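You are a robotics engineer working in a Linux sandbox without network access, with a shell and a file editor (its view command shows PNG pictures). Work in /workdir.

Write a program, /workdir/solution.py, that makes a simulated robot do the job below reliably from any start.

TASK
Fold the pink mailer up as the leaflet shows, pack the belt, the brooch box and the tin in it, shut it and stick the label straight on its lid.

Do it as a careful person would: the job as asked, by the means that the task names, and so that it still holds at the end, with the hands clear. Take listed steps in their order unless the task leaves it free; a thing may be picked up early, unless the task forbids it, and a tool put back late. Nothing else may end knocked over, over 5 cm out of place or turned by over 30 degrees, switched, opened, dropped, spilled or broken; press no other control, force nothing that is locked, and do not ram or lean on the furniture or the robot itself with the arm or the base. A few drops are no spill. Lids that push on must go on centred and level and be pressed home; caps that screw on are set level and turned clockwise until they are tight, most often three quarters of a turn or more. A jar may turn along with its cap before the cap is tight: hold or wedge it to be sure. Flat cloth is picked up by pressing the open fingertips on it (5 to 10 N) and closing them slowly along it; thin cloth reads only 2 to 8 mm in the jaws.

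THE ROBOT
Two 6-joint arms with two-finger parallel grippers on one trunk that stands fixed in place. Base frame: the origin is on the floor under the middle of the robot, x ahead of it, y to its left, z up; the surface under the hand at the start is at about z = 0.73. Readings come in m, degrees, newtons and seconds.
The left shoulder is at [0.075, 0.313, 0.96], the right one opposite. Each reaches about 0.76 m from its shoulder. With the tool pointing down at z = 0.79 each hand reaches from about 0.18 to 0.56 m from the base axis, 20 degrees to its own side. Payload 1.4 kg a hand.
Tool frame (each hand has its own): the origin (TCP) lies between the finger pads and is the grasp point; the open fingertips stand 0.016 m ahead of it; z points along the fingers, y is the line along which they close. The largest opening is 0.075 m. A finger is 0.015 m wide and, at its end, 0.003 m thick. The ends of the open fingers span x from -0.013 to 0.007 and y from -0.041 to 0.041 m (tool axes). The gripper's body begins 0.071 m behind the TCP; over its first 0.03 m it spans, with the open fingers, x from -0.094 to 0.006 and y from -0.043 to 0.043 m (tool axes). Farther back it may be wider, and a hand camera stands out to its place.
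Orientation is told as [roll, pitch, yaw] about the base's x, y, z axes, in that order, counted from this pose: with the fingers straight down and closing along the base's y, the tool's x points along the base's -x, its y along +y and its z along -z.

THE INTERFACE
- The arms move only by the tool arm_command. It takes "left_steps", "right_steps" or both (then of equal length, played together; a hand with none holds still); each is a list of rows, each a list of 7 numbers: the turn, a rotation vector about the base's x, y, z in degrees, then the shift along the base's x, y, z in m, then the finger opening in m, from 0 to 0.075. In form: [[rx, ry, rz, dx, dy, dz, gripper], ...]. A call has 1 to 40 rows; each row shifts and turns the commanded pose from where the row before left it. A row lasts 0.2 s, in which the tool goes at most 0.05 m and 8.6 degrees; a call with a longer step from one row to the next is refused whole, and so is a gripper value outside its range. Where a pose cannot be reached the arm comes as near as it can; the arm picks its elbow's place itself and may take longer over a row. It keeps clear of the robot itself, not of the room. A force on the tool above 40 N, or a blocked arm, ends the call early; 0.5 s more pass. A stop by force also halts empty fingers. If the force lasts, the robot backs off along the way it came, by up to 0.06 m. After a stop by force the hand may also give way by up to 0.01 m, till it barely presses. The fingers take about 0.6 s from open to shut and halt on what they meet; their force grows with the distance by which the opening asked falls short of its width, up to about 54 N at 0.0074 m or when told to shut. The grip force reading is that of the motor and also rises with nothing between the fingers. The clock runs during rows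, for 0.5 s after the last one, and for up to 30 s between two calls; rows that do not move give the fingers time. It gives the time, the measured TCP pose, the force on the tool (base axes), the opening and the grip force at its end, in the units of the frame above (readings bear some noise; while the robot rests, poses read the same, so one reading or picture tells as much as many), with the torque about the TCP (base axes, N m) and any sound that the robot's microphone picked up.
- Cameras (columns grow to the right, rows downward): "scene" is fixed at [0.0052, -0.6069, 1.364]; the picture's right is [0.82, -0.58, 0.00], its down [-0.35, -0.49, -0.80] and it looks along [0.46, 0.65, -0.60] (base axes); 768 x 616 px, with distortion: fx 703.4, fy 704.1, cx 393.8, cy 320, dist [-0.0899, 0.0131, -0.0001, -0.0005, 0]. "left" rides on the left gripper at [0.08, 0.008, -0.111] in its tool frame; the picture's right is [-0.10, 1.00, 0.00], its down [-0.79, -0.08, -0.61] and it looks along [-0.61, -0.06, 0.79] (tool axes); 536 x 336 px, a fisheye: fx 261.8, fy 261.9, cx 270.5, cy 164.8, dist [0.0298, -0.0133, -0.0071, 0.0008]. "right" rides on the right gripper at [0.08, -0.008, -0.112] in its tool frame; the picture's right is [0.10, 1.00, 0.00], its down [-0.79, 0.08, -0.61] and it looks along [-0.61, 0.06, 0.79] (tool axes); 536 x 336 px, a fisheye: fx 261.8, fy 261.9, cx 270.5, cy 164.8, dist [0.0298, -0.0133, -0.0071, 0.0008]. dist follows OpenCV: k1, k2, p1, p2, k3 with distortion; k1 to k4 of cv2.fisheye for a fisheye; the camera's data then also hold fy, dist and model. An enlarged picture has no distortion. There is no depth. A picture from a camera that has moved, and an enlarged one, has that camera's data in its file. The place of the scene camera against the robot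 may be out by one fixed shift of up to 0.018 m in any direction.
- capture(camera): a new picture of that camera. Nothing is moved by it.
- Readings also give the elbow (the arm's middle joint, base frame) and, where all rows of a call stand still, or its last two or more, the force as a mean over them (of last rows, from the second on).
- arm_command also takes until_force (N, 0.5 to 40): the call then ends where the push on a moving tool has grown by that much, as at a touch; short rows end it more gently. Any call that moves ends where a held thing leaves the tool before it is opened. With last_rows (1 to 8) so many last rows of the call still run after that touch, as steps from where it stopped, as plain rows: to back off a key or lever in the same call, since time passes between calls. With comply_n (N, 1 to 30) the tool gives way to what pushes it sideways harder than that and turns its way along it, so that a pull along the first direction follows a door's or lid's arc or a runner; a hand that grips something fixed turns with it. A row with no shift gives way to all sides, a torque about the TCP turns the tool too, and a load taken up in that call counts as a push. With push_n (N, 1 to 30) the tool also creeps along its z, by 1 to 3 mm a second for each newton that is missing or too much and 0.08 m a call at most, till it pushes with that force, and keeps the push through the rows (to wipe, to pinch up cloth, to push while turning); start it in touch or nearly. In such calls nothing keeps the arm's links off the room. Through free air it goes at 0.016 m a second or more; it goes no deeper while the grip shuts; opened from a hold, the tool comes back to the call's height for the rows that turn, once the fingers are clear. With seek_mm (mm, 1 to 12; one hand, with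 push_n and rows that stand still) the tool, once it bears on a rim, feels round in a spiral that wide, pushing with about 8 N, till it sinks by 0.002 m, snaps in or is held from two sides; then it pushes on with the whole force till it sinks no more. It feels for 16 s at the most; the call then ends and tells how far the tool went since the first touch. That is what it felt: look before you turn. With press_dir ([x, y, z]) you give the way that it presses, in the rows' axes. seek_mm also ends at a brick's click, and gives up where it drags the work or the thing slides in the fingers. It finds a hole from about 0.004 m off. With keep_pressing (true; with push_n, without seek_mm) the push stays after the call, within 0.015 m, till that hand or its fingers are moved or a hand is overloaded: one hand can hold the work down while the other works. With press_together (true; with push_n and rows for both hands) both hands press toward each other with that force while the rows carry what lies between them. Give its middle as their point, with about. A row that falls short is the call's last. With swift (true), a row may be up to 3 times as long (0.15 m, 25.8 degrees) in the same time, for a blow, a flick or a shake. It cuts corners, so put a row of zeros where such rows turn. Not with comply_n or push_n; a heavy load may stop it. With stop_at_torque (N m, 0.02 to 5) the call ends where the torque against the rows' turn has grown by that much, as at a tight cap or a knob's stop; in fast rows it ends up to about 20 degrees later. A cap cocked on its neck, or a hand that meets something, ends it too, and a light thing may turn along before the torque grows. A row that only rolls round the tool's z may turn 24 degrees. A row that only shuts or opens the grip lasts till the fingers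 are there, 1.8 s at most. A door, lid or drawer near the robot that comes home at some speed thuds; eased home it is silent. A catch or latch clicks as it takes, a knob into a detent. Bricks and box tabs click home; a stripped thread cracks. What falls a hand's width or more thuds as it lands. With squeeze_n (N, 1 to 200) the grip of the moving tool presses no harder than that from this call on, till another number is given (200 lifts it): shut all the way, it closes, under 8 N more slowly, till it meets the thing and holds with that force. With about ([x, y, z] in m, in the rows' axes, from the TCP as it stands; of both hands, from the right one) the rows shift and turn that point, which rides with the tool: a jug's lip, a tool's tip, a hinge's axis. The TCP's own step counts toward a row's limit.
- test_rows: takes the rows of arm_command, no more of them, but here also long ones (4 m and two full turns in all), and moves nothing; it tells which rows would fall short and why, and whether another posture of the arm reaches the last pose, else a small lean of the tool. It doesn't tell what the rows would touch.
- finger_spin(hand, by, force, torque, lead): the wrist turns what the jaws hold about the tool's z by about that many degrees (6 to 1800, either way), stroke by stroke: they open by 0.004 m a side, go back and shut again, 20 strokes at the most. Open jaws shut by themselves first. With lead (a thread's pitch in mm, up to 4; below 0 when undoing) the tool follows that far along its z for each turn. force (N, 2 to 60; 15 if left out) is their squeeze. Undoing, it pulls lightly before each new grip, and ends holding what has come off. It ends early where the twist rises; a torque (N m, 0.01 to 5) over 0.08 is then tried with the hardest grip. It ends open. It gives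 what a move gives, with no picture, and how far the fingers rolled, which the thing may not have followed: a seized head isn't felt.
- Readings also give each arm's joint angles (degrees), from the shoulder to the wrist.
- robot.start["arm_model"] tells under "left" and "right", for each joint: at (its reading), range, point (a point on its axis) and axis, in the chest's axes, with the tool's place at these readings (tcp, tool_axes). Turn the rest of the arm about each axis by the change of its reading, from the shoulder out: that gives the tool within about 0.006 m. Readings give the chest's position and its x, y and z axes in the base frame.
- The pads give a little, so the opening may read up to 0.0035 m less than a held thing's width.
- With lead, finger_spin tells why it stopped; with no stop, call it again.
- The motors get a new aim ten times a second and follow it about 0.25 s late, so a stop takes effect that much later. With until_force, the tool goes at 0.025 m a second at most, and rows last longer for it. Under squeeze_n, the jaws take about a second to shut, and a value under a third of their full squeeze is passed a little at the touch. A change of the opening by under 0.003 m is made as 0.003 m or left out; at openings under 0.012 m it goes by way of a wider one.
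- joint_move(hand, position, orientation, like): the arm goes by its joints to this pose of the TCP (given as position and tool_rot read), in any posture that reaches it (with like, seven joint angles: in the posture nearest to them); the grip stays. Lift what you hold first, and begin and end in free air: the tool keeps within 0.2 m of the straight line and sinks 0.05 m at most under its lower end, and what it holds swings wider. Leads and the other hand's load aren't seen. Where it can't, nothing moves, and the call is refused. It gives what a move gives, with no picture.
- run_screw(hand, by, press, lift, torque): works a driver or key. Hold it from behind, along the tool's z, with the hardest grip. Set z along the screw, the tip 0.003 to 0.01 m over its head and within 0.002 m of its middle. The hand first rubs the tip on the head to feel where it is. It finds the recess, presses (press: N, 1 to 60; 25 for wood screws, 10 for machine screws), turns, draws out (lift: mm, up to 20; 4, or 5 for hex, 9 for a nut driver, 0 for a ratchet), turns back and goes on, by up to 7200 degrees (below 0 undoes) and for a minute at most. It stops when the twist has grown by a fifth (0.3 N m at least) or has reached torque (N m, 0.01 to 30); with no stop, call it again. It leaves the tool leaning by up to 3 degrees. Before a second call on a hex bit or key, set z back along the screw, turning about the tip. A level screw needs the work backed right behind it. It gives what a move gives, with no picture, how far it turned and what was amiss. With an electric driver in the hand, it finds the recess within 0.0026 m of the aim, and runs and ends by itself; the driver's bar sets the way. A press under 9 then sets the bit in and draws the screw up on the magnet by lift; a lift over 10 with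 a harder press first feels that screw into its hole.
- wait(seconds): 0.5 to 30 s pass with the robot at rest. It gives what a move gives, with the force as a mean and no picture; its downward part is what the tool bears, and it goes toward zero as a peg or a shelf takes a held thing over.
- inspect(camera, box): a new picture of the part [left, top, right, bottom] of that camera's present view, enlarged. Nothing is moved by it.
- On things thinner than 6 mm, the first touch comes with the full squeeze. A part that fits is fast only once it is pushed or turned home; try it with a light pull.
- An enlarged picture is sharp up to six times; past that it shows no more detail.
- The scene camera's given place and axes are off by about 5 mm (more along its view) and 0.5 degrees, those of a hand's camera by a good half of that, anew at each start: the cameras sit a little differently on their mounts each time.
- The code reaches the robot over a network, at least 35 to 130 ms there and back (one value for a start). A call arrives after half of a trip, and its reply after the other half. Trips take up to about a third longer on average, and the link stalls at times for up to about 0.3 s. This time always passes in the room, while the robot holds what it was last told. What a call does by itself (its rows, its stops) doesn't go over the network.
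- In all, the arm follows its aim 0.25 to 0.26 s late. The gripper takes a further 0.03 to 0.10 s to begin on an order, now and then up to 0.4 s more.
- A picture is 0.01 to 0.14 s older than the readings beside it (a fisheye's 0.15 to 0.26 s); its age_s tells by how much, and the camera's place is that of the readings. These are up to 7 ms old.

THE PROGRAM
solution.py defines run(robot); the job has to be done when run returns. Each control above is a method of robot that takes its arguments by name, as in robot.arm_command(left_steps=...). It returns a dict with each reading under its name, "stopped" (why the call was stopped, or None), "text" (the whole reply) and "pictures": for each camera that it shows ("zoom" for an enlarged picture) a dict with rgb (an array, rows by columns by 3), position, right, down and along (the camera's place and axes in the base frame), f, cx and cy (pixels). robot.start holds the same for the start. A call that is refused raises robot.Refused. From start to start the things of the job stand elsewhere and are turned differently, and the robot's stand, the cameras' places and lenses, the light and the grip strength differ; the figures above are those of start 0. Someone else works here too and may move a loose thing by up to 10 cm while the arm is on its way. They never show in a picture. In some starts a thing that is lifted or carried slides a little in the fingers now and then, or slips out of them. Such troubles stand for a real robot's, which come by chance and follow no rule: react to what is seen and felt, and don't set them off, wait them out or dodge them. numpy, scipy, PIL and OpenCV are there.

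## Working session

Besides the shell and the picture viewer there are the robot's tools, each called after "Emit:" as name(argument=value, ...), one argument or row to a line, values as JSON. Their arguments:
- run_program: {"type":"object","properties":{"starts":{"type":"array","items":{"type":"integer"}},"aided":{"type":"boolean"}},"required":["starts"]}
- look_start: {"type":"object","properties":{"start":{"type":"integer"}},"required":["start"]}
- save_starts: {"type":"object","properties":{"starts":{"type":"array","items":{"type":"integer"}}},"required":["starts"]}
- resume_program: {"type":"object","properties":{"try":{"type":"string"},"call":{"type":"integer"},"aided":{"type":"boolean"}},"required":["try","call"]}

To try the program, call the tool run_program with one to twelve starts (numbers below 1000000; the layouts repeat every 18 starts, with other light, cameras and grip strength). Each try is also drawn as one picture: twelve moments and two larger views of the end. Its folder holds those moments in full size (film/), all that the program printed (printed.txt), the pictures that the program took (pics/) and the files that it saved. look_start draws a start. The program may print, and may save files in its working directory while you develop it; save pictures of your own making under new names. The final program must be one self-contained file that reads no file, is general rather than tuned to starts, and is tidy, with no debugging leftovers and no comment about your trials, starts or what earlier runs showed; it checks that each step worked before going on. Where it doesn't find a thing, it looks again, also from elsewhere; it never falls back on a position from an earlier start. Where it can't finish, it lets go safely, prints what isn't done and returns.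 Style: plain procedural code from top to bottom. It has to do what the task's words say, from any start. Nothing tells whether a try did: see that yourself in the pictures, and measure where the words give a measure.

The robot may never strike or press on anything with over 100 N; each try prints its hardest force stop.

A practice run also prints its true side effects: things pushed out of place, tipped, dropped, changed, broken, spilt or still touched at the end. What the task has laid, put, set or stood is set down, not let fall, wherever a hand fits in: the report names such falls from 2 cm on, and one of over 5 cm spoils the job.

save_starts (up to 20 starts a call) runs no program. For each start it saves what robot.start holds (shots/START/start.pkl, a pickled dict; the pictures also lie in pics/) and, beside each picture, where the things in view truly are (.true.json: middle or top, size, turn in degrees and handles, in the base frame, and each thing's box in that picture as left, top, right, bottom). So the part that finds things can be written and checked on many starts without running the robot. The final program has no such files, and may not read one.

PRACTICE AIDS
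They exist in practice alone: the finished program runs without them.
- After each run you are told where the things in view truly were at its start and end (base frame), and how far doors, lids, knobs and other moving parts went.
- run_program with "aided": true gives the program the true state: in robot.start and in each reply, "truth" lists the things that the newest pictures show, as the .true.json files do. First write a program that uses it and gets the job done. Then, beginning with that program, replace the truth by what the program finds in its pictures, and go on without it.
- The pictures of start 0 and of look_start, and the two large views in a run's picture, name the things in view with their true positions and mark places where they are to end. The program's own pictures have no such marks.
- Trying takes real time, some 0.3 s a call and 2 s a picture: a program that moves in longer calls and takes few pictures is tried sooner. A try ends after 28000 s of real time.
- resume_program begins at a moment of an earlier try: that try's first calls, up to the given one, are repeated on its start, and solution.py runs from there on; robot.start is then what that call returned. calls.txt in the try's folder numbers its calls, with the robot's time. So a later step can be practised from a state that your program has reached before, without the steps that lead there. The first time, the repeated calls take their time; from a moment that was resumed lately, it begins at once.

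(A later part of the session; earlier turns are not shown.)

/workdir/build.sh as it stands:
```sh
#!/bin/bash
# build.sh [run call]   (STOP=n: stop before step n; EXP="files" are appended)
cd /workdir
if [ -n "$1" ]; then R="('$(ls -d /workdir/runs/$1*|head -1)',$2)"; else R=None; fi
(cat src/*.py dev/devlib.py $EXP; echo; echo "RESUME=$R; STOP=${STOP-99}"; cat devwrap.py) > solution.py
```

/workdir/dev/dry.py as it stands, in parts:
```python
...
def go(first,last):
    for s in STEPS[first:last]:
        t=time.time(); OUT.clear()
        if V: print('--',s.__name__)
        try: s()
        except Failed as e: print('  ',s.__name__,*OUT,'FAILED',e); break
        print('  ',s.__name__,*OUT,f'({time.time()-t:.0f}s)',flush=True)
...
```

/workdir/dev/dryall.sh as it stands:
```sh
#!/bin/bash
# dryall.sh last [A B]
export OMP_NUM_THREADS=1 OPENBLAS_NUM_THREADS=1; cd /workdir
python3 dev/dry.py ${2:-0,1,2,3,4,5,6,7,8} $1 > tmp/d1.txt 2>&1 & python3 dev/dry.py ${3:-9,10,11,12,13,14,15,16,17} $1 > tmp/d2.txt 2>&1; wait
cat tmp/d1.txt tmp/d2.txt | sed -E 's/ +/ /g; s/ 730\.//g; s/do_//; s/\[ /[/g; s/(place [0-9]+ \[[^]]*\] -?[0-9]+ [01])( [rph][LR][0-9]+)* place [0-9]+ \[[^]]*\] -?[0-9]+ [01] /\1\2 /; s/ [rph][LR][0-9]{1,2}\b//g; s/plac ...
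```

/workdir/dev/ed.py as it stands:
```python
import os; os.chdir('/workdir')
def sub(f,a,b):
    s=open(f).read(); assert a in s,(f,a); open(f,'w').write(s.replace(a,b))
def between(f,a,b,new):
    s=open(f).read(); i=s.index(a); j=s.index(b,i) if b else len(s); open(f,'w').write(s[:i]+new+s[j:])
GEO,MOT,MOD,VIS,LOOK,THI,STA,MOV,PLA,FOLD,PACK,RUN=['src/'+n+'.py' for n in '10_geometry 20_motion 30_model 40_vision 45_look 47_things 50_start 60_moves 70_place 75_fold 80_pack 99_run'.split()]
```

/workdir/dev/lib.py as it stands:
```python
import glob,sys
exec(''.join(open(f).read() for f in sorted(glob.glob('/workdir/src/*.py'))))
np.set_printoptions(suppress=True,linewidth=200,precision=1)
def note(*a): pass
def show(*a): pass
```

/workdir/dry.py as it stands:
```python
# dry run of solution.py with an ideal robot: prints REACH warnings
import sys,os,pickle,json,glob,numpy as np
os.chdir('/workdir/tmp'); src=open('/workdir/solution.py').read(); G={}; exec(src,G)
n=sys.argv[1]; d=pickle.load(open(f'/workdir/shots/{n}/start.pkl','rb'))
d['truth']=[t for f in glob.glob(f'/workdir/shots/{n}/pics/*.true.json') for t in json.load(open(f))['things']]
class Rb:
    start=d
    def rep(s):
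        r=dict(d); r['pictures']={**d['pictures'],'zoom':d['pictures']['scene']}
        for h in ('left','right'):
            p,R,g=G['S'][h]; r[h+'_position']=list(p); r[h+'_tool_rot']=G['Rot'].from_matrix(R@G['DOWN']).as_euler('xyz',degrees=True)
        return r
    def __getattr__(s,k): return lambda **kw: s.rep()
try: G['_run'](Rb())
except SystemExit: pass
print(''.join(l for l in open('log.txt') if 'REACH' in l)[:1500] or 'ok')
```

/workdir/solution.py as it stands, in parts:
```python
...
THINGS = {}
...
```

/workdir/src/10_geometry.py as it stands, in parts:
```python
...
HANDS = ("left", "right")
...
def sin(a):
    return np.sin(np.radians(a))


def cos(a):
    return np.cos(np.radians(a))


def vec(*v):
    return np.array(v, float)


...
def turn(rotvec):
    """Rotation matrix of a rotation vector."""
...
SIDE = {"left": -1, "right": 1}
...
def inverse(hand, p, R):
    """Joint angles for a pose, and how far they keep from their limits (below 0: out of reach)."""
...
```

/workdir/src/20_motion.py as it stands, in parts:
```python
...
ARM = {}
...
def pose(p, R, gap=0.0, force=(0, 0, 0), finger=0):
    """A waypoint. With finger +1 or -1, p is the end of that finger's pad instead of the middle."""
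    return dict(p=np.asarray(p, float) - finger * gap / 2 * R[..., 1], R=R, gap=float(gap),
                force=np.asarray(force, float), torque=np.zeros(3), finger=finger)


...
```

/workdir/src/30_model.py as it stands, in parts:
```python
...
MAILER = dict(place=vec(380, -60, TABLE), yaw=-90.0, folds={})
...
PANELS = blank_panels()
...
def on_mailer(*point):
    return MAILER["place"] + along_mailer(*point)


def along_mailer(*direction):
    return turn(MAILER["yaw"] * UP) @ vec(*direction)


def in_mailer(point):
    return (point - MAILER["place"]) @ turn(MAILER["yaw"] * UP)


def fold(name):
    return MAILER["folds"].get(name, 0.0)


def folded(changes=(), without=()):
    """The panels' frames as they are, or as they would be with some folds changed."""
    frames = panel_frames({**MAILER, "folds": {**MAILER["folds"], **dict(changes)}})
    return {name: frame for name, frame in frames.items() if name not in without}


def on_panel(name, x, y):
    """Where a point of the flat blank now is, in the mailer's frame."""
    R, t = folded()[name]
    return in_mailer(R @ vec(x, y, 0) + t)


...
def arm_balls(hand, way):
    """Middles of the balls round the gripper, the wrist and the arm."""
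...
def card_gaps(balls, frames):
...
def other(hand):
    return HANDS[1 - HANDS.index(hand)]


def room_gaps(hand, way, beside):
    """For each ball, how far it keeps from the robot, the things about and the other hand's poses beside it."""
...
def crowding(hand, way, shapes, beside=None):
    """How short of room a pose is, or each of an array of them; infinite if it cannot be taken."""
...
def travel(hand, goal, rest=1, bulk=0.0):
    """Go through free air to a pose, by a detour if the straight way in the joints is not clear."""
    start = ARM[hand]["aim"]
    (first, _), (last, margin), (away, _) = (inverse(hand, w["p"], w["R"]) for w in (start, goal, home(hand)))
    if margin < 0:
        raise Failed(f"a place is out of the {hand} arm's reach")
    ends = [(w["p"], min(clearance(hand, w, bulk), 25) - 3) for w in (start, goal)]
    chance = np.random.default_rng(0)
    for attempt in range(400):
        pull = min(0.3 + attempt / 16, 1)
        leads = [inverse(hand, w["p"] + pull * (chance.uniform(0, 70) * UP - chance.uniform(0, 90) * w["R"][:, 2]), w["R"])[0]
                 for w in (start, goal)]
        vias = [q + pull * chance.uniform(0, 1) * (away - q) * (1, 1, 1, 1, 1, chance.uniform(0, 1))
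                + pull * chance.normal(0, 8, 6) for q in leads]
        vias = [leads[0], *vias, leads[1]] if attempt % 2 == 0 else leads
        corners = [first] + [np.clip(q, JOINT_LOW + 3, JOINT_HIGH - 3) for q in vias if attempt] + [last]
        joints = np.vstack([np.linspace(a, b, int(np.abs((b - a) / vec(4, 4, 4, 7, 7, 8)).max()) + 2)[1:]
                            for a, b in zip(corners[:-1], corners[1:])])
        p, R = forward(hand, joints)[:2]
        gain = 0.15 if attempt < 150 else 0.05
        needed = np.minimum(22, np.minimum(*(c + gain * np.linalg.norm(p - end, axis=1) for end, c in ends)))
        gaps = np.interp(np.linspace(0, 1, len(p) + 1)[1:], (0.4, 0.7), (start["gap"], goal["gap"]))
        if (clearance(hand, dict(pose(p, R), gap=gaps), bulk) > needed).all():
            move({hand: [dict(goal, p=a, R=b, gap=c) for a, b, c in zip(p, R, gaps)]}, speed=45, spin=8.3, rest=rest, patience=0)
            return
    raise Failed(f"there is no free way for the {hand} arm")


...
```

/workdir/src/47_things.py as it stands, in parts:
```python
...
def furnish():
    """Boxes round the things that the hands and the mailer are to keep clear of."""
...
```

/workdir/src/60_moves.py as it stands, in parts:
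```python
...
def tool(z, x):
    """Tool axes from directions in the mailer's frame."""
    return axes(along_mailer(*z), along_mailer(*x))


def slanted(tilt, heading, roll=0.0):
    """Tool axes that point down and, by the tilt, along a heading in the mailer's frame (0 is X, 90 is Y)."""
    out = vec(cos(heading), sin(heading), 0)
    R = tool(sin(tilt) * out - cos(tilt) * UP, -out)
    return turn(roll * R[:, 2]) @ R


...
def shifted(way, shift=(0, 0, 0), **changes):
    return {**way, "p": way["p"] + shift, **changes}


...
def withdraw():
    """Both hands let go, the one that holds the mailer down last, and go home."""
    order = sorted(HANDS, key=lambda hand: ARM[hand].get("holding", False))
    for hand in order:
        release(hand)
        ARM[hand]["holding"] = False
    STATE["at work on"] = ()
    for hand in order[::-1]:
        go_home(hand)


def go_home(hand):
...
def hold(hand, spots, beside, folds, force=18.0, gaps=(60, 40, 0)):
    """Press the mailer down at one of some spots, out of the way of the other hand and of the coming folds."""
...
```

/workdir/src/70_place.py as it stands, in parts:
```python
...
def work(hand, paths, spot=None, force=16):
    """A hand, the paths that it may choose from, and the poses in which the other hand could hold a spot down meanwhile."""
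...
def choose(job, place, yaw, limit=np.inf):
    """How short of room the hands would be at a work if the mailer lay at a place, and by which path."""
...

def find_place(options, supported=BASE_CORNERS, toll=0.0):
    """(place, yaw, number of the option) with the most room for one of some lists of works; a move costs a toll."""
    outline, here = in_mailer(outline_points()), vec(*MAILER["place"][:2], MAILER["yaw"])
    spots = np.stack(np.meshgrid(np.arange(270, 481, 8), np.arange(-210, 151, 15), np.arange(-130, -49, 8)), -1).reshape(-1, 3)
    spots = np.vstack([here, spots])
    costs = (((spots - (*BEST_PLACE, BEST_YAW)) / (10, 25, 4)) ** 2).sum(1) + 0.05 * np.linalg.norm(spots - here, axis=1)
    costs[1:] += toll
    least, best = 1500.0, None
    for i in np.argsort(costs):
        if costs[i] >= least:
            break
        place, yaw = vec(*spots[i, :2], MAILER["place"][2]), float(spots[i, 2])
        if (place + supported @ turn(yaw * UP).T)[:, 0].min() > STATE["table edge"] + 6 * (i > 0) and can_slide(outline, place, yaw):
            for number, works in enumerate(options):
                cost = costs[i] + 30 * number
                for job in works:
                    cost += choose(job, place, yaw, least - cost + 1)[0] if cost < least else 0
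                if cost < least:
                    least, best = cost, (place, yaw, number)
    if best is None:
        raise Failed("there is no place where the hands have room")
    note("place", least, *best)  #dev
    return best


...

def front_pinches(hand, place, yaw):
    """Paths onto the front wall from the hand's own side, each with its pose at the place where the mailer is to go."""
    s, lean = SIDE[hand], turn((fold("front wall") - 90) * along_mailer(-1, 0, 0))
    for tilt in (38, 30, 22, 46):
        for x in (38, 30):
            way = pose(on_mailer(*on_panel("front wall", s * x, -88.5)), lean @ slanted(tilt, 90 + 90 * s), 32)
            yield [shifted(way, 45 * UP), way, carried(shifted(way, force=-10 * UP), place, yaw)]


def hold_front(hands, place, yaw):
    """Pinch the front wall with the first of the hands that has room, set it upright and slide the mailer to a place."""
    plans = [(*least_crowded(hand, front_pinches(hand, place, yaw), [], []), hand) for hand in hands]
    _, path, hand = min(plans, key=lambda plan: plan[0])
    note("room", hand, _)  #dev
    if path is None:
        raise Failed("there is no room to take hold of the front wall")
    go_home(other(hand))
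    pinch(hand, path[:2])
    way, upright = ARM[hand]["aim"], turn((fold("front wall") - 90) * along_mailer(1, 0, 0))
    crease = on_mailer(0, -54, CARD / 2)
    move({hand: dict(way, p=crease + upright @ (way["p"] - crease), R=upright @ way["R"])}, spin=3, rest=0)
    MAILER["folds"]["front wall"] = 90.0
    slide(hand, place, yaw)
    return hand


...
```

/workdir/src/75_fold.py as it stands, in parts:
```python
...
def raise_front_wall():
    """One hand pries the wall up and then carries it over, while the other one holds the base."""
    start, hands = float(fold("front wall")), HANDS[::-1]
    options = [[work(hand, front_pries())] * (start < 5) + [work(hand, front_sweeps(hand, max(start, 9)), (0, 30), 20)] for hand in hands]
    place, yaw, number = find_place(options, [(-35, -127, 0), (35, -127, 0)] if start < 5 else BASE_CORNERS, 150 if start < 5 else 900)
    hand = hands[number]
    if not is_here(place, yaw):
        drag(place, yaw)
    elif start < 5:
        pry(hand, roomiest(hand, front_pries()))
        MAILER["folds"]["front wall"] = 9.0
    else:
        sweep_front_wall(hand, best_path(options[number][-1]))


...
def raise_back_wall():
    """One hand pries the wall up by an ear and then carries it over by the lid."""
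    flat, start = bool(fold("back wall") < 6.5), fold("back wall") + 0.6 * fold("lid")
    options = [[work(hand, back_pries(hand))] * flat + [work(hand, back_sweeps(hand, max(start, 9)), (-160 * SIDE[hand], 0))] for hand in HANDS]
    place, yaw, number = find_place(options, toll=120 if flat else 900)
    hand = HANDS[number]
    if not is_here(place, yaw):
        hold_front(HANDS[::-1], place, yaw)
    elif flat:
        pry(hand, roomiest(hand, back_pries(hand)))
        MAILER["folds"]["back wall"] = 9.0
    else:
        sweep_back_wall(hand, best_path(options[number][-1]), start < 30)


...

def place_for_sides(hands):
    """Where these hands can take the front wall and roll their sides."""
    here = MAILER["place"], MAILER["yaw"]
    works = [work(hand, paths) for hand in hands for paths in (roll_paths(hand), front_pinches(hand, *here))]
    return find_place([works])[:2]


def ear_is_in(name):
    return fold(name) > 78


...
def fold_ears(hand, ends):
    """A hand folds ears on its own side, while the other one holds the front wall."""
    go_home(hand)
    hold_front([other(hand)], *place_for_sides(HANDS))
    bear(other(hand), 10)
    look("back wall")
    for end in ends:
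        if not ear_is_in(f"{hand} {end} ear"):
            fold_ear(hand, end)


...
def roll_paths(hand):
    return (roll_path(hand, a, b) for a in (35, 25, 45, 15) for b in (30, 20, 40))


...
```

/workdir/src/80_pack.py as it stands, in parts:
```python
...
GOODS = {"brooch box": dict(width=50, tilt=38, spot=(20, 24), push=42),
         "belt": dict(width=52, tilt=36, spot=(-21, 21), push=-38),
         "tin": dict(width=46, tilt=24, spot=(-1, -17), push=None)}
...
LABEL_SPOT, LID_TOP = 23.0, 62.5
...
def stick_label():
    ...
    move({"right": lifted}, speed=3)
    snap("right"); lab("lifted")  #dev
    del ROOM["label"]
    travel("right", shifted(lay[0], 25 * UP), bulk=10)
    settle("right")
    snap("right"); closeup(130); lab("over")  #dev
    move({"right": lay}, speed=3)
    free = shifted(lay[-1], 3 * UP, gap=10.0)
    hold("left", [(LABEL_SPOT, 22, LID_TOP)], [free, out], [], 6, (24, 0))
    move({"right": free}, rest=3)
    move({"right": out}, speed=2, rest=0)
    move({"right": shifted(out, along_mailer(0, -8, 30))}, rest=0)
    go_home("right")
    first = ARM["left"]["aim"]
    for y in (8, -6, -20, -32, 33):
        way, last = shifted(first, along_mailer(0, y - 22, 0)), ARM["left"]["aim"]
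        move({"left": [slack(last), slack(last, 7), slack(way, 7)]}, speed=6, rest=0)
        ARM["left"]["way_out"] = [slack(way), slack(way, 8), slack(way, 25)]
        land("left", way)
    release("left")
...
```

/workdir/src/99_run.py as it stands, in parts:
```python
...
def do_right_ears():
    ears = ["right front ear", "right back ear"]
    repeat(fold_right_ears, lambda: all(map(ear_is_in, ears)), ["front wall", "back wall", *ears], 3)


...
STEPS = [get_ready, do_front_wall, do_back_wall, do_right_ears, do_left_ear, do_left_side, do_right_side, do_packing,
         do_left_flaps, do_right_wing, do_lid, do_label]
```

```bash
cd /workdir && cat dev/explain.py; export OMP_NUM_THREADS=1 OPENBLAS_NUM_THREADS=1; (V=1 python3 dev/dry.py 4 > tmp/d1.txt 2>&1 &  V=1 python3 dev/dry.py 16 > tmp/d2.txt 2>&1; wait); grep -A28 'do_right_ears' tmp/d2.txt | head -40; tail -12 tmp/d1.txt
```

```text
def describe(w):
    z=w['R'][:,2]@turn(MAILER['yaw']*UP); x=w['R'][:,0]@turn(MAILER['yaw']*UP)
    return f"p{in_mailer(w['p']).round()} tilt{np.degrees(np.arccos(-z[2])):.0f} head{np.degrees(np.arctan2(z[1],z[0])):.0f} cam{np.degrees(np.arctan2(x[1],x[0])):.0f} gap{w['gap']:.0f}"
def terms(hand,w,shapes,beside=None):
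    o=as_commanded(hand,w); b=arm_balls(hand,w); beside=[ARM[other(hand)]['aim']] if beside is None else beside
    c=np.max([CARD_ROOM-card_gaps(b,f) for f in shapes],0) if shapes else np.zeros(1)
    return f"ik{min(inverse(hand,w['p'],w['R'])[1],inverse(hand,o['p'],o['R'])[1]):.0f} room{room_gaps(hand,w,[]).min():.0f} +hands{room_gaps(hand,w,beside).min():.0f} cardshort{c.max():.0f}@{GRIPPER[min(c.argmax(),len(GRIPPER)-1),:3].round()}"
import os
V=os.environ.get('V')
_plan=plan
def plan(hand,knots,beside=None):
    ways=_plan(hand,knots,beside)
    for i,(k,w) in enumerate(zip(knots,ways)):
        if V or i in(0,len(ways)-1): print('   ',i,describe(w),terms(hand,w,k['shapes'],beside))
    return ways
_press_on=press_on
def press_on(hand,way,force):
    print('    press',describe(way),terms(hand,way,[folded()])); _press_on(hand,way,force)
_roomiest=roomiest
def roomiest(hand,paths,shapes=None,beside=None):
    paths=list(paths); sh=[folded()] if shapes is None else shapes
    try: p=_roomiest(hand,paths,shapes,beside); show=[p]
    except Failed: p=None; show=paths[:6]
    for q in show:
        w=max(q,key=lambda w:crowding(hand,w,sh,beside)); print('    worst',describe(w),terms(hand,w,sh,beside))
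    if p is None: raise Failed("no room")
    return p
_knot_costs=knot_costs
def knot_costs(hand,k,beside=None):
    r=_knot_costs(hand,k,beside)
    if not len(r[0]):
        st=np.flatnonzero(k['only']); print('   no stance at',k['point'],'of',len(st))
        for i in st[::max(1,len(st)//5)][:6]:
            w=knot_pose(k,i); print('      ',describe(w),terms(hand,w,k['shapes'],beside))
    return r
_travel=travel
def travel(hand,goal,**k):
    try: _travel(hand,goal,**k)
    except Failed:
        for w in(ARM[hand]['aim'],goal): print('   travel',describe(w),terms(hand,w,[folded()]),clearance(hand,w),inverse(hand,w['p'],w['R'])[0])
        raise
-- do_right_ears
  place 0 [350. -30. 730.] -90 0
  room left 0
  plan right 163
    0 p[151. -74.  32.] tilt34 head150 cam-146 gap0 ik14 room36 +hands36 cardshort-26@[ 4.  2. -3.]
    1 p[125. -72.  12.] tilt34 head150 cam-146 gap0 ik14 room24 +hands24 cardshort-10@[ -2.   8. -42.]
    2 p[125. -60.  12.] tilt34 head150 cam-146 gap0 ik17 room34 +hands34 cardshort1@[ -2.   8. -42.]
    3 p[125. -49.  12.] tilt34 head150 cam-146 gap0 ik19 room44 +hands44 cardshort-2@[ -2.   8. -42.]
    4 p[122. -39.  12.] tilt34 head150 cam-146 gap0 ik22 room54 +hands54 cardshort-3@[-7.  2. -3.]
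    5 p[117. -30.  12.] tilt34 head150 cam-146 gap0 ik24 room62 +hands62 cardshort-4@[ 4.  2. -3.]
    6 p[111. -23.  12.] tilt34 head150 cam-146 gap0 ik25 room69 +hands69 cardshort-3@[ 4.  2. -3.]
    7 p[103. -18.  12.] tilt34 head150 cam-146 gap0 ik27 room74 +hands74 cardshort-3@[ 4.  2. -3.]
    8 p[ 93. -14.  12.] tilt34 head150 cam-146 gap0 ik28 room77 +hands71 cardshort-3@[ 4.  2. -3.]
    9 p[ 83. -14.  12.] tilt34 head150 cam-146 gap0 ik28 room78 +hands61 cardshort-2@[ 4.  2. -3.]
    10 p[ 73. -15.  12.] tilt45 head150 cam-131 gap0 ik25 room44 +hands44 cardshort-2@[ 4.  2. -3.]
    11 p[ 63. -20.  12.] tilt45 head150 cam-131 gap0 ik24 room39 +hands39 cardshort-2@[ 4. -2. -3.]
    12 p[ 55. -26.  12.] tilt45 head165 cam-116 gap0 ik34 room44 +hands44 cardshort0@[-79.  14. -70.]
    13 p[ 50. -34.  12.] tilt45 head165 cam-116 gap0 ik32 room35 +hands35 cardshort7@[ -4. -10. -55.]
  plan right 186
    0 p[151.  76.  28.] tilt23 head-120 cam-104 gap0 ik14 room22 +hands22 cardshort-14@[  30.    0. -140.]
    1 p[125.  74.   8.] tilt23 head-150 cam-103 gap0 ik35 room32 +hands32 cardshort-1@[  -9.   27. -102.]
    2 p[125.  62.  10.] tilt34 head-150 cam-100 gap0 ik29 room23 +hands23 cardshort-0@[  3.  -3. -19.]
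    3 p[125.  51.  12.] tilt34 head-150 cam-100 gap0 ik30 room22 +hands22 cardshort2@[  -9.   27. -102.]
    4 p[123.  42.  14.] tilt34 head180 cam-116 gap0 ik53 room23 +hands23 cardshort0@[  1.   5. -30.]
    5 p[118.  33.  15.] tilt34 head180 cam-116 gap0 ik53 room33 +hands33 cardshort0@[  -9.   27. -102.]
    6 p[112.  26.  17.] tilt34 head165 cam-118 gap0 ik50 room52 +hands52 cardshort-2@[ 4.  2. -3.]
    7 p[103.  20.  18.] tilt45 head165 cam-116 gap0 ik45 room50 +hands50 cardshort-3@[ 4.  2. -3.]
    8 p[92. 17. 18.] tilt45 head165 cam-116 gap0 ik44 room59 +hands59 cardshort-4@[ 4.  2. -3.]
    9 p[81. 16. 18.] tilt56 head165 cam-114 gap0 ik36 room39 +hands39 cardshort1@[ -79.  -27. -102.]
--
   do_right_ears (10s)
-- do_left_ear
  place 0 [350. -30. 730.] -90 0
  room right 0
  plan left 61
    0 p[-151.  -74.   32.] tilt34 head30 cam-34 gap0 ik14 room36 +hands36 cardshort-26@[ 4. -2. -3.]
    1 p[-125.  -72.   12.] tilt34 head30 cam-34 gap0 ik16 room24 +hands24 cardshort-10@[ -2.  -8. -42.]
    2 p[-125.  -60.   12.] tilt34 head30 cam-34 gap0 ik18 room34 +hands34 cardshort1@[ -2.  -8. -42.]
    3 p[-125.  -49.   12.] tilt34 head30 cam-34 gap0 ik21 room44 +hands44 cardshort-2@[ -2.  -8. -42.]
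    4 p[-122.  -39.   12.] tilt34 head30 cam-34 gap0 ik24 room54 +hands54 cardshort-3@[-7. -2. -3.]
-- do_lid
  room right 0
    worst p[  0.  43. 211.] tilt33 head-157 cam-8 gap46 ik12 room75 +hands75 cardshort0@[ 4.  2. -3.]
   do_lid (0s)
-- do_label
  place 248 [350.   0. 730.] -90 0
  room right 247
  hold left 0
    press p[23. 22. 62.] tilt0 head0 cam-75 gap24 ik28 room63 +hands26 cardshort-2@[ 4.  2. -3.]
   travel p[ 22. -63. 104.] tilt52 head71 cam-12 gap10 ik36 room31 +hands26 cardshort-31@[-79.  14. -70.] 26.160653830838577 [ 74.7  39.1 101.6  44.4 141.4  -5.9]
   travel p[ 380. -100.  210.] tilt0 head0 cam-90 gap75 ik18 room95 +hands95 cardshort-214@[ 4.  2. -3.] 95.37755232873558 [-18.8  -5.  114.9  70.1  90.  -18.8]
   do_label FAILED there is no free way for the right arm
```

```bash
cd /workdir && cat > tmp/e.py <<'EOF'
exec(open('/workdir/dev/ed.py').read())
sub(MOD,'''        gain = 0.15 if attempt < 150 else 0.05
        needed = np.minimum(22, np.minimum(*(c + gain * np.linalg.norm(p - end, axis=1) for end, c in ends)))''',
'''        gain, enough = (0.15, 22) if attempt < 100 else (0.05, 22 - attempt / 35)
        needed = np.minimum(enough, np.minimum(*(c + gain * np.linalg.norm(p - end, axis=1) for end, c in ends)))''')
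sub(PLA,'''def find_place(options, supported=BASE_CORNERS, toll=0.0):
    """(place, yaw, number of the option) with the most room for one of some lists of works; a move costs a toll."""''',
'''def find_place(options, supported=BASE_CORNERS, toll=0.0, exits=()):
    """(place, yaw, number of the option) with the most room for one of some lists of works.

    A move costs a toll. One of the exits, the works by which the mailer is moved on, has to be possible there too.
    """''')
sub(PLA,'''                if cost < least:
                    least, best''','''                if cost < least and (not exits or any(choose(job, place, yaw, 900)[1] for job in exits)):
                    least, best''')
sub(PLA,'''def front_pinches(hand, place, yaw):
    """Paths onto the front wall from the hand's own side, each with its pose at the place where the mailer is to go."""
    s, lean = SIDE[hand], turn((fold("front wall") - 90) * along_mailer(-1, 0, 0))
    for tilt in (38, 30, 22, 46):
        for x in (38, 30):
            way = pose(on_mailer(*on_panel("front wall", s * x, -88.5)), lean @ slanted(tilt, 90 + 90 * s), 32)
''','''def front_pinches(hand, place, yaw, angle=90.0):
    """Paths onto the front wall from the hand's own side, each with its pose at the place where the mailer is to go."""
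    s, lean = SIDE[hand], turn((angle - 90) * along_mailer(-1, 0, 0))
    for tilt in (38, 30, 22, 46):
        for x in (38, 30):
            way = pose(on_mailer(s * x, -54 - 34.5 * cos(angle), 36 * sin(angle)), lean @ slanted(tilt, 90 + 90 * s), 32)
''')
sub(PLA,'''def hold_front(hands''','''def front_holds():
    return [work(hand, front_pinches(hand, MAILER["place"], MAILER["yaw"])) for hand in HANDS]


def hold_front(hands''')
sub(PLA,'front_pinches(hand, place, yaw), [], []), hand)','front_pinches(hand, place, yaw, fold("front wall")), [], []), hand)')
sub(FOLD,'''    place, yaw, number = find_place(options, [(-35, -127, 0), (35, -127, 0)] if start < 5 else BASE_CORNERS, 150 if start < 5 else 900)
''','''    supported, toll = ([(-35, -127, 0), (35, -127, 0)], 150) if start < 5 else (BASE_CORNERS, 900)
    place, yaw, number = find_place(options, supported, toll, front_holds())
''')
sub(FOLD,'find_place(options, toll=120 if flat else 900)','find_place(options, BASE_CORNERS, 120 if flat else 900, front_holds())')
sub(FOLD,'''def place_for_sides(hands):
    """Where these hands can take the front wall and roll their sides."""
    here = MAILER["place"], MAILER["yaw"]
    works = [work(hand, paths) for hand in hands for paths in (roll_paths(hand), front_pinches(hand, *here))]
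    return find_place([works])[:2]
''','''def ear_approaches(hand):
    """Roughly how a hand comes to its back ear."""
    s = SIDE[hand]
    for tilt in (23, 34, 12):
        R = tool((-s * 0.8 * sin(tilt), -0.6 * sin(tilt), -cos(tilt)), (-s * 0.2, -1, 0))
        yield [pose(on_mailer(s * x, 74, z), R) for x, z in ((151, 40), (151, 28), (125, 10))]


def place_for_sides(hands, ears=()):
    """Where these hands can take the front wall and roll their sides, and those can fold their ears."""
    here = MAILER["place"], MAILER["yaw"]
    works = [work(hand, paths) for hand in hands for paths in (roll_paths(hand), front_pinches(hand, *here))]
    return find_place([works + [work(hand, ear_approaches(hand)) for hand in ears]])[:2]
''')
sub(FOLD,'*place_for_sides(HANDS))','*place_for_sides(HANDS, [hand]))')
EOF
python3 tmp/e.py && dev/dryall.sh 99 2,3,6 10,4,14
```

```text
layout 2 (272, 52, -105) | front_wall @415 [310 135] -130 1 @260 [310 135] -130 1 | back_wall @197 [270 30] -98 0 rRinf FAILED there is no room to take hold of the front wall
layout 3 (342, -30, -108) | front_wall @59 [342 -30] -108 1 | back_wall @21 [342 -30] -108 0 hR125 | right_ears @6 [334 15] -90 0 pR171 pR863 | left_ear @7 [350 0] -90 0 | left_side pL315 | right_side @6 [350 0] -90 0 | packing | left_flaps rR378 | right_wing | lid | label @27 [350 0] -90 0
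layout 6 (333, -42, -52) | front_wall @94 [333 -42] -52 0 | back_wall @129 [326 0] -90 0 @6 [326 0] -90 0 hR242 | right_ears @12 [334 15] -90 0 pR171 pR135 !!['right', 'left'][-38 -54 36]-4 | left_ear @11 [334 15] -90 0 | left_side pL338 rL152 !!['left'][-79 32 22]-2 !!['left'][-79 32 16]-1 !!['right'][84 18 88]-3 | right_side @7 [350 45] -90 0 | packing | left_flaps | right_wing | lid | label @33 [350 45] -90 0
layout 10 (330, -8, -109) | front_wall @162 [350 -15] -90 0 @11 [350 -15] -90 0 | back_wall @1 [350 -15] -90 0 hR144 hR134 | right_ears @20 [350 30] -90 0 pR163 pR964 | left_ear @3 [350 30] -90 0 | left_side pL322 | right_side @3 [350 30] -90 0 | packing | left_flaps rR354 | right_wing | lid | label @30 [350 30] -90 0
layout 4 (344, -44, -98) | front_wall @54 [344 -44] -98 1 | back_wall @16 [344 -44] -98 0 hR126 | right_ears @3 [350 0] -90 0 pR163 pR144 | left_ear @0 [350 0] -90 0 | left_side pL323 | right_side @0 [350 0] -90 0 | packing | left_flaps | right_wing | lid | label @248 [350 0] -90 0 rR247 FAILED there is no free way for the right arm
layout 14 (433, -158, -78) | front_wall @111 [433 -158] -78 0 | back_wall @189 [358 -150] -90 1 @30 [358 -150] -90 0 hR298 | right_ears @32 [358 -150] -90 0 pR182 | left_ear @41 [358 -150] -90 0 | left_side pL323 | right_side @7 [358 -30] -90 0 | packing | left_flaps | right_wing | lid | label @36 [358 -30] -90 0 FAILED there is no free way for the right arm
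```

```bash
cd /workdir && cat > tmp/x1.py <<'EOF'
def _fin():
    MAILER.update(place=vec(350,0,730),yaw=-90.0,folds={k:90.0 for k in PANELS if k!='base'})
    for n in GOODS: THINGS[n]['foot']=on_mailer(0,0,3)
    furnish()
STEPS[1:]=[_fin,do_label]
_gh=go_home
def go_home(h):
    try: _gh(h)
    except Failed:
        w=ARM[h]['aim']; q0=inverse(h,w['p'],w['R'])[0]; print(q0, in_mailer(w['p']))
        for d in [(30,0,0),(60,0,0),(100,0,0),(0,0,30),(0,0,60),(0,-20,20),(0,-40,40),(60,0,40),(120,0,60),(150,0,100)]:
            u=shifted(w,along_mailer(*d)); print(d,inverse(h,u['p'],u['R'])[1].round(),room_gaps(h,u,[]).min().round(),room_gaps(h,u,[]).argmin(),room_gaps(h,u,[ARM[other(h)]['aim']]).min().round(),card_gaps(arm_balls(h,u),folded()).min().round())
        raise
EOF
export OMP_NUM_THREADS=1 OPENBLAS_NUM_THREADS=1; EXP=tmp/x1.py V=1 python3 dev/dry.py 4,14 | tail -50
```

```text
layout 4 (344, -44, -98)
-- _fin
   _fin (0s)
-- do_label
  place 248 [350.   0. 730.] -90 0
  room right 247
  hold left 0
    press p[23. 22. 62.] tilt0 head0 cam-75 gap24 ik28 room63 +hands26 cardshort-2@[ 4.  2. -3.]
   travel p[ 22. -63. 104.] tilt52 head71 cam-12 gap10 ik36 room31 +hands26 cardshort-31@[-79.  14. -70.] 26.160653830838577 [ 74.7  39.1 101.6  44.4 141.4  -5.9]
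   travel p[ 380. -100.  210.] tilt0 head0 cam-90 gap75 ik18 room95 +hands95 cardshort-214@[ 4.  2. -3.] 95.37755232873558 [-18.8  -5.  114.9  70.1  90.  -18.8]
[ 74.7  39.1 101.6  44.4 141.4  -5.9] [ 22.  -63.4 104.1]
(30, 0, 0) 36.0 31.0 58 12.0 37.0
(60, 0, 0) 36.0 31.0 58 7.0 34.0
(100, 0, 0) 36.0 31.0 58 5.0 37.0
(0, 0, 30) 37.0 51.0 61 11.0 66.0
(0, 0, 60) 33.0 75.0 67 -5.0 95.0
(0, -20, 20) 37.0 31.0 64 27.0 63.0
(0, -40, 40) 29.0 39.0 67 28.0 83.0
(60, 0, 40) 36.0 59.0 64 -10.0 74.0
(120, 0, 60) 36.0 58.0 74 -13.0 95.0
(150, 0, 100) 37.0 63.0 74 23.0 135.0
   do_label FAILED there is no free way for the right arm
layout 14 (433, -158, -78)
-- _fin
   _fin (0s)
-- do_label
  place 286 [358.   0. 730.] -90 0
  room left 6
    press p[ 0.  0. 62.] tilt0 head0 cam180 gap70 ik33 room67 +hands67 cardshort-2@[ 4. -2. -3.]
  place 36 [358.   0. 730.] -90 0
  room right 35
  hold left 0
    press p[23. 22. 62.] tilt0 head0 cam-75 gap24 ik27 room62 +hands26 cardshort-2@[ 4.  2. -3.]
   travel p[ 22. -63. 104.] tilt52 head71 cam-12 gap10 ik36 room38 +hands26 cardshort-31@[-79.  14. -70.] 26.060404255009473 [ 73.6  39.1 101.5  43.  141.5  -7.7]
   travel p[ 380. -108.  210.] tilt0 head0 cam-90 gap75 ik18 room95 +hands95 cardshort-214@[ 4.  2. -3.] 95.37755232873558 [-18.8  -5.  114.9  70.1  90.  -18.8]
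[ 73.6  39.1 101.5  43.  141.5  -7.7] [ 22.  -63.4 104.1]
(30, 0, 0) 36.0 38.0 58 11.0 37.0
(60, 0, 0) 36.0 38.0 58 7.0 34.0
(100, 0, 0) 36.0 38.0 58 4.0 37.0
(0, 0, 30) 36.0 57.0 58 11.0 66.0
(0, 0, 60) 34.0 80.0 67 -5.0 95.0
(0, -20, 20) 37.0 36.0 61 25.0 63.0
(0, -40, 40) 31.0 41.0 67 22.0 83.0
(60, 0, 40) 36.0 64.0 61 -10.0 74.0
(120, 0, 60) 37.0 64.0 74 -13.0 95.0
(150, 0, 100) 37.0 68.0 74 23.0 135.0
   do_label FAILED there is no free way for the right arm
```

```bash
cd /workdir && cat > tmp/e.py <<'EOF'
exec(open('/workdir/dev/ed.py').read())
sub(PACK,'''    hold("left", [(LABEL_SPOT, 22, LID_TOP)], [free, out], [], 6, (24, 0))''','''    away = [shifted(out, along_mailer(*step)) for step in ((0, -8, 30), (70, -8, 55), (140, 0, 80))]
    hold("left", [(LABEL_SPOT, 22, LID_TOP)], [free, out, *away], [], 6, (24, 0))''')
sub(PACK,'''shifted(out, along_mailer(0, -8, 30))}, rest=0)''','''away[0]}, rest=0)''')
sub(PLA,'''def front_holds():
    return [work(hand, front_pinches(hand, MAILER["place"], MAILER["yaw"])) for hand in HANDS]
''','''def front_holds(hands=HANDS):
    return [work(hand, front_pinches(hand, MAILER["place"], MAILER["yaw"])) for hand in hands]


def hands_for_front():
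    """The hands that have room to take the front wall where it now is."""
    return [job["hand"] for job in front_holds(HANDS[::-1]) if choose(job, MAILER["place"], MAILER["yaw"], 900)[1]]
''')
sub(FOLD,'120 if flat else 900, front_holds())','120 if flat else 900, front_holds(hands_for_front()))')
sub(FOLD,'''    go_home(hand)
    hold_front([other(hand)], *place_for_sides(HANDS, [hand]))
''','''    if hold_front(HANDS if hands_for_front() == [hand] else [other(hand)], *place_for_sides(HANDS, [hand])) == hand:
        return
''')
sub(FOLD,'''["front wall", "back wall", *ears], 3)''' if 0 else 'def ear_is_in','def ear_is_in')
sub(RUN,'''["front wall", "back wall", *ears], 3)''','''["front wall", "back wall", *ears], 4)''')
EOF
python3 tmp/e.py && dev/dryall.sh 99 2,17 4,14
```

```text
layout 2 (272, 52, -105) | front_wall @415 [310 135] -130 1 @260 [310 135] -130 1 | back_wall @197 [270 30] -98 0 rRinf FAILED there is no room to take hold of the front wall
layout 17 (442, -47, -81) | front_wall @91 [442 -47] -81 0 | back_wall @130 [374 -15] -90 0 @6 [374 -15] -90 0 hR212 | right_ears @11 [374 30] -90 0 pR150 pR210 | left_ear @8 [374 0] -90 0 | left_side pL315 | right_side @6 [374 0] -90 0 | packing rL196 | left_flaps | right_wing | lid | label @32 [374 0] -90 0
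layout 4 (344, -44, -98) | front_wall @54 [344 -44] -98 1 | back_wall @16 [344 -44] -98 0 hR126 | right_ears @3 [350 0] -90 0 pR163 pR144 | left_ear @0 [350 0] -90 0 | left_side pL323 | right_side @0 [350 0] -90 0 | packing | left_flaps | right_wing | lid | label @248 [350 0] -90 0 rR247 FAILED there is no free way for the right arm
layout 14 (433, -158, -78) | front_wall @111 [433 -158] -78 0 | back_wall @189 [358 -150] -90 1 @30 [358 -150] -90 0 hR298 | right_ears @32 [358 -150] -90 0 pR182 | left_ear @41 [358 -150] -90 0 | left_side pL323 | right_side @7 [358 -30] -90 0 | packing | left_flaps | right_wing | lid | label @36 [358 -30] -90 0 FAILED there is no free way for the right arm
```

```bash
cd /workdir && cat > tmp/x2.py <<'EOF'
def _p():
    MAILER.update(place=vec(310,135,730),yaw=-130.0,folds={'front wall':82.0})
    print(hands_for_front())
    for pl,y in ((vec(310,135,730),-130),(vec(270,30,730),-98),(vec(302,45,730),-58)):
        print([choose(j,pl,y)[0] for j in front_holds()])
    for h in HANDS:
        for p in front_pinches(h,vec(270,30,730),-98,82): print(h,[crowding(h,w,[],[]).round() for w in p])
STEPS[1:]=[_p]
EOF
export OMP_NUM_THREADS=1 OPENBLAS_NUM_THREADS=1; EXP=tmp/x2.py python3 dev/dry.py 2 | tail -50;  EXP=tmp/x1.py V=1 python3 dev/dry.py 4 | tail -22
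```

```text
layout 2 (272, 52, -105)
['left']
[np.float64(172.9560744809751), inf]
[np.float64(138.94378799937942), inf]
[inf, np.float64(0.0)]
left [np.float64(inf), np.float64(inf), np.float64(inf)]
left [np.float64(inf), np.float64(inf), np.float64(inf)]
left [np.float64(inf), np.float64(inf), np.float64(inf)]
left [np.float64(inf), np.float64(inf), np.float64(inf)]
left [np.float64(inf), np.float64(inf), np.float64(inf)]
left [np.float64(inf), np.float64(inf), np.float64(inf)]
left [np.float64(inf), np.float64(inf), np.float64(inf)]
left [np.float64(inf), np.float64(inf), np.float64(inf)]
right [np.float64(inf), np.float64(inf), np.float64(inf)]
right [np.float64(inf), np.float64(inf), np.float64(inf)]
right [np.float64(101.0), np.float64(inf), np.float64(inf)]
right [np.float64(101.0), np.float64(inf), np.float64(inf)]
right [np.float64(0.0), np.float64(inf), np.float64(inf)]
right [np.float64(0.0), np.float64(inf), np.float64(inf)]
right [np.float64(inf), np.float64(inf), np.float64(inf)]
right [np.float64(inf), np.float64(inf), np.float64(inf)]
   _p (0s)
layout 4 (344, -44, -98)
-- _fin
   _fin (0s)
-- do_label
  place 248 [350.   0. 730.] -90 0
  room right 247
  hold left 1
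    press p[23. 22. 63.] tilt12 head-45 cam-45 gap24 ik31 room66 +hands26 cardshort-2@[-7.  2. -3.]
   travel p[ 22. -63. 104.] tilt52 head71 cam-12 gap10 ik36 room31 +hands31 cardshort-31@[-79.  14. -70.] 30.791101941166318 [ 74.7  39.1 101.6  44.4 141.4  -5.9]
   travel p[ 380. -100.  210.] tilt0 head0 cam-90 gap75 ik18 room95 +hands95 cardshort-214@[ 4.  2. -3.] 95.37755232873558 [-18.8  -5.  114.9  70.1  90.  -18.8]
[ 74.7  39.1 101.6  44.4 141.4  -5.9] [ 22.  -63.4 104.1]
(30, 0, 0) 36.0 31.0 58 31.0 37.0
(60, 0, 0) 36.0 31.0 58 31.0 34.0
(100, 0, 0) 36.0 31.0 58 31.0 37.0
(0, 0, 30) 37.0 51.0 61 36.0 66.0
(0, 0, 60) 33.0 75.0 67 16.0 95.0
(0, -20, 20) 37.0 31.0 64 31.0 63.0
(0, -40, 40) 29.0 39.0 67 39.0 83.0
(60, 0, 40) 36.0 59.0 64 32.0 74.0
(120, 0, 60) 36.0 58.0 74 29.0 95.0
(150, 0, 100) 37.0 63.0 74 38.0 135.0
   do_label FAILED there is no free way for the right arm
```

```bash
cd /workdir && cat > tmp/e.py <<'EOF'
exec(open('/workdir/dev/ed.py').read())
sub(PACK,'''away[0]}, rest=0)''','''away}, rest=0)''')
sub(PLA,'''front_pinches(hand, MAILER["place"], MAILER["yaw"])) for hand in hands]''','''front_pinches(hand, MAILER["place"], MAILER["yaw"], 78)) for hand in hands]''')
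EOF
python3 tmp/e.py && dev/dryall.sh 99 2 4,9
```

```text
layout 2 (272, 52, -105) | front_wall @464 [302 105] -130 1 @253 [302 105] -130 1 | back_wall @192 [286 75] -106 0 rL415 @70 [286 75] -106 0 hR129 | right_ears @38 [366 90] -98 0 pR157 pR174 !!['right', 'left'][-38 -54 36]-1 | left_ear @34 [366 90] -98 0 | left_side pL315 | right_side @36 [350 90] -90 0 | packing rL169 rLinf | left_flaps rR145 | right_wing rL112 | lid | label @299 [366 15] -74 0
layout 4 (344, -44, -98) | front_wall @54 [344 -44] -98 1 | back_wall @16 [344 -44] -98 0 hR126 | right_ears @3 [350 0] -90 0 pR163 pR144 | left_ear @0 [350 0] -90 0 | left_side pL323 | right_side @0 [350 0] -90 0 | packing | left_flaps | right_wing | lid | label @248 [350 0] -90 0 rR247
layout 9 (297, -24, -96) | front_wall @227 [334 30] -58 0 @73 [334 30] -58 0 | back_wall @77 [334 30] -58 0 hR163 | right_ears @142 [326 15] -90 0 pR1079 | left_ear @101 [414 30] -66 0 | left_side pL322 rL252 | right_side @13 [350 60] -90 0 | packing | left_flaps | right_wing rL113 | lid | label @288 [366 15] -74 0
```

```bash
cd /workdir && df -h . | tail -1; du -sh runs; ./build.sh && python3 -c "import ast;ast.parse(open('solution.py').read())"
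```

```text
/dev/vda        252G  3.8G   78G   5% /
2.3G	runs
```

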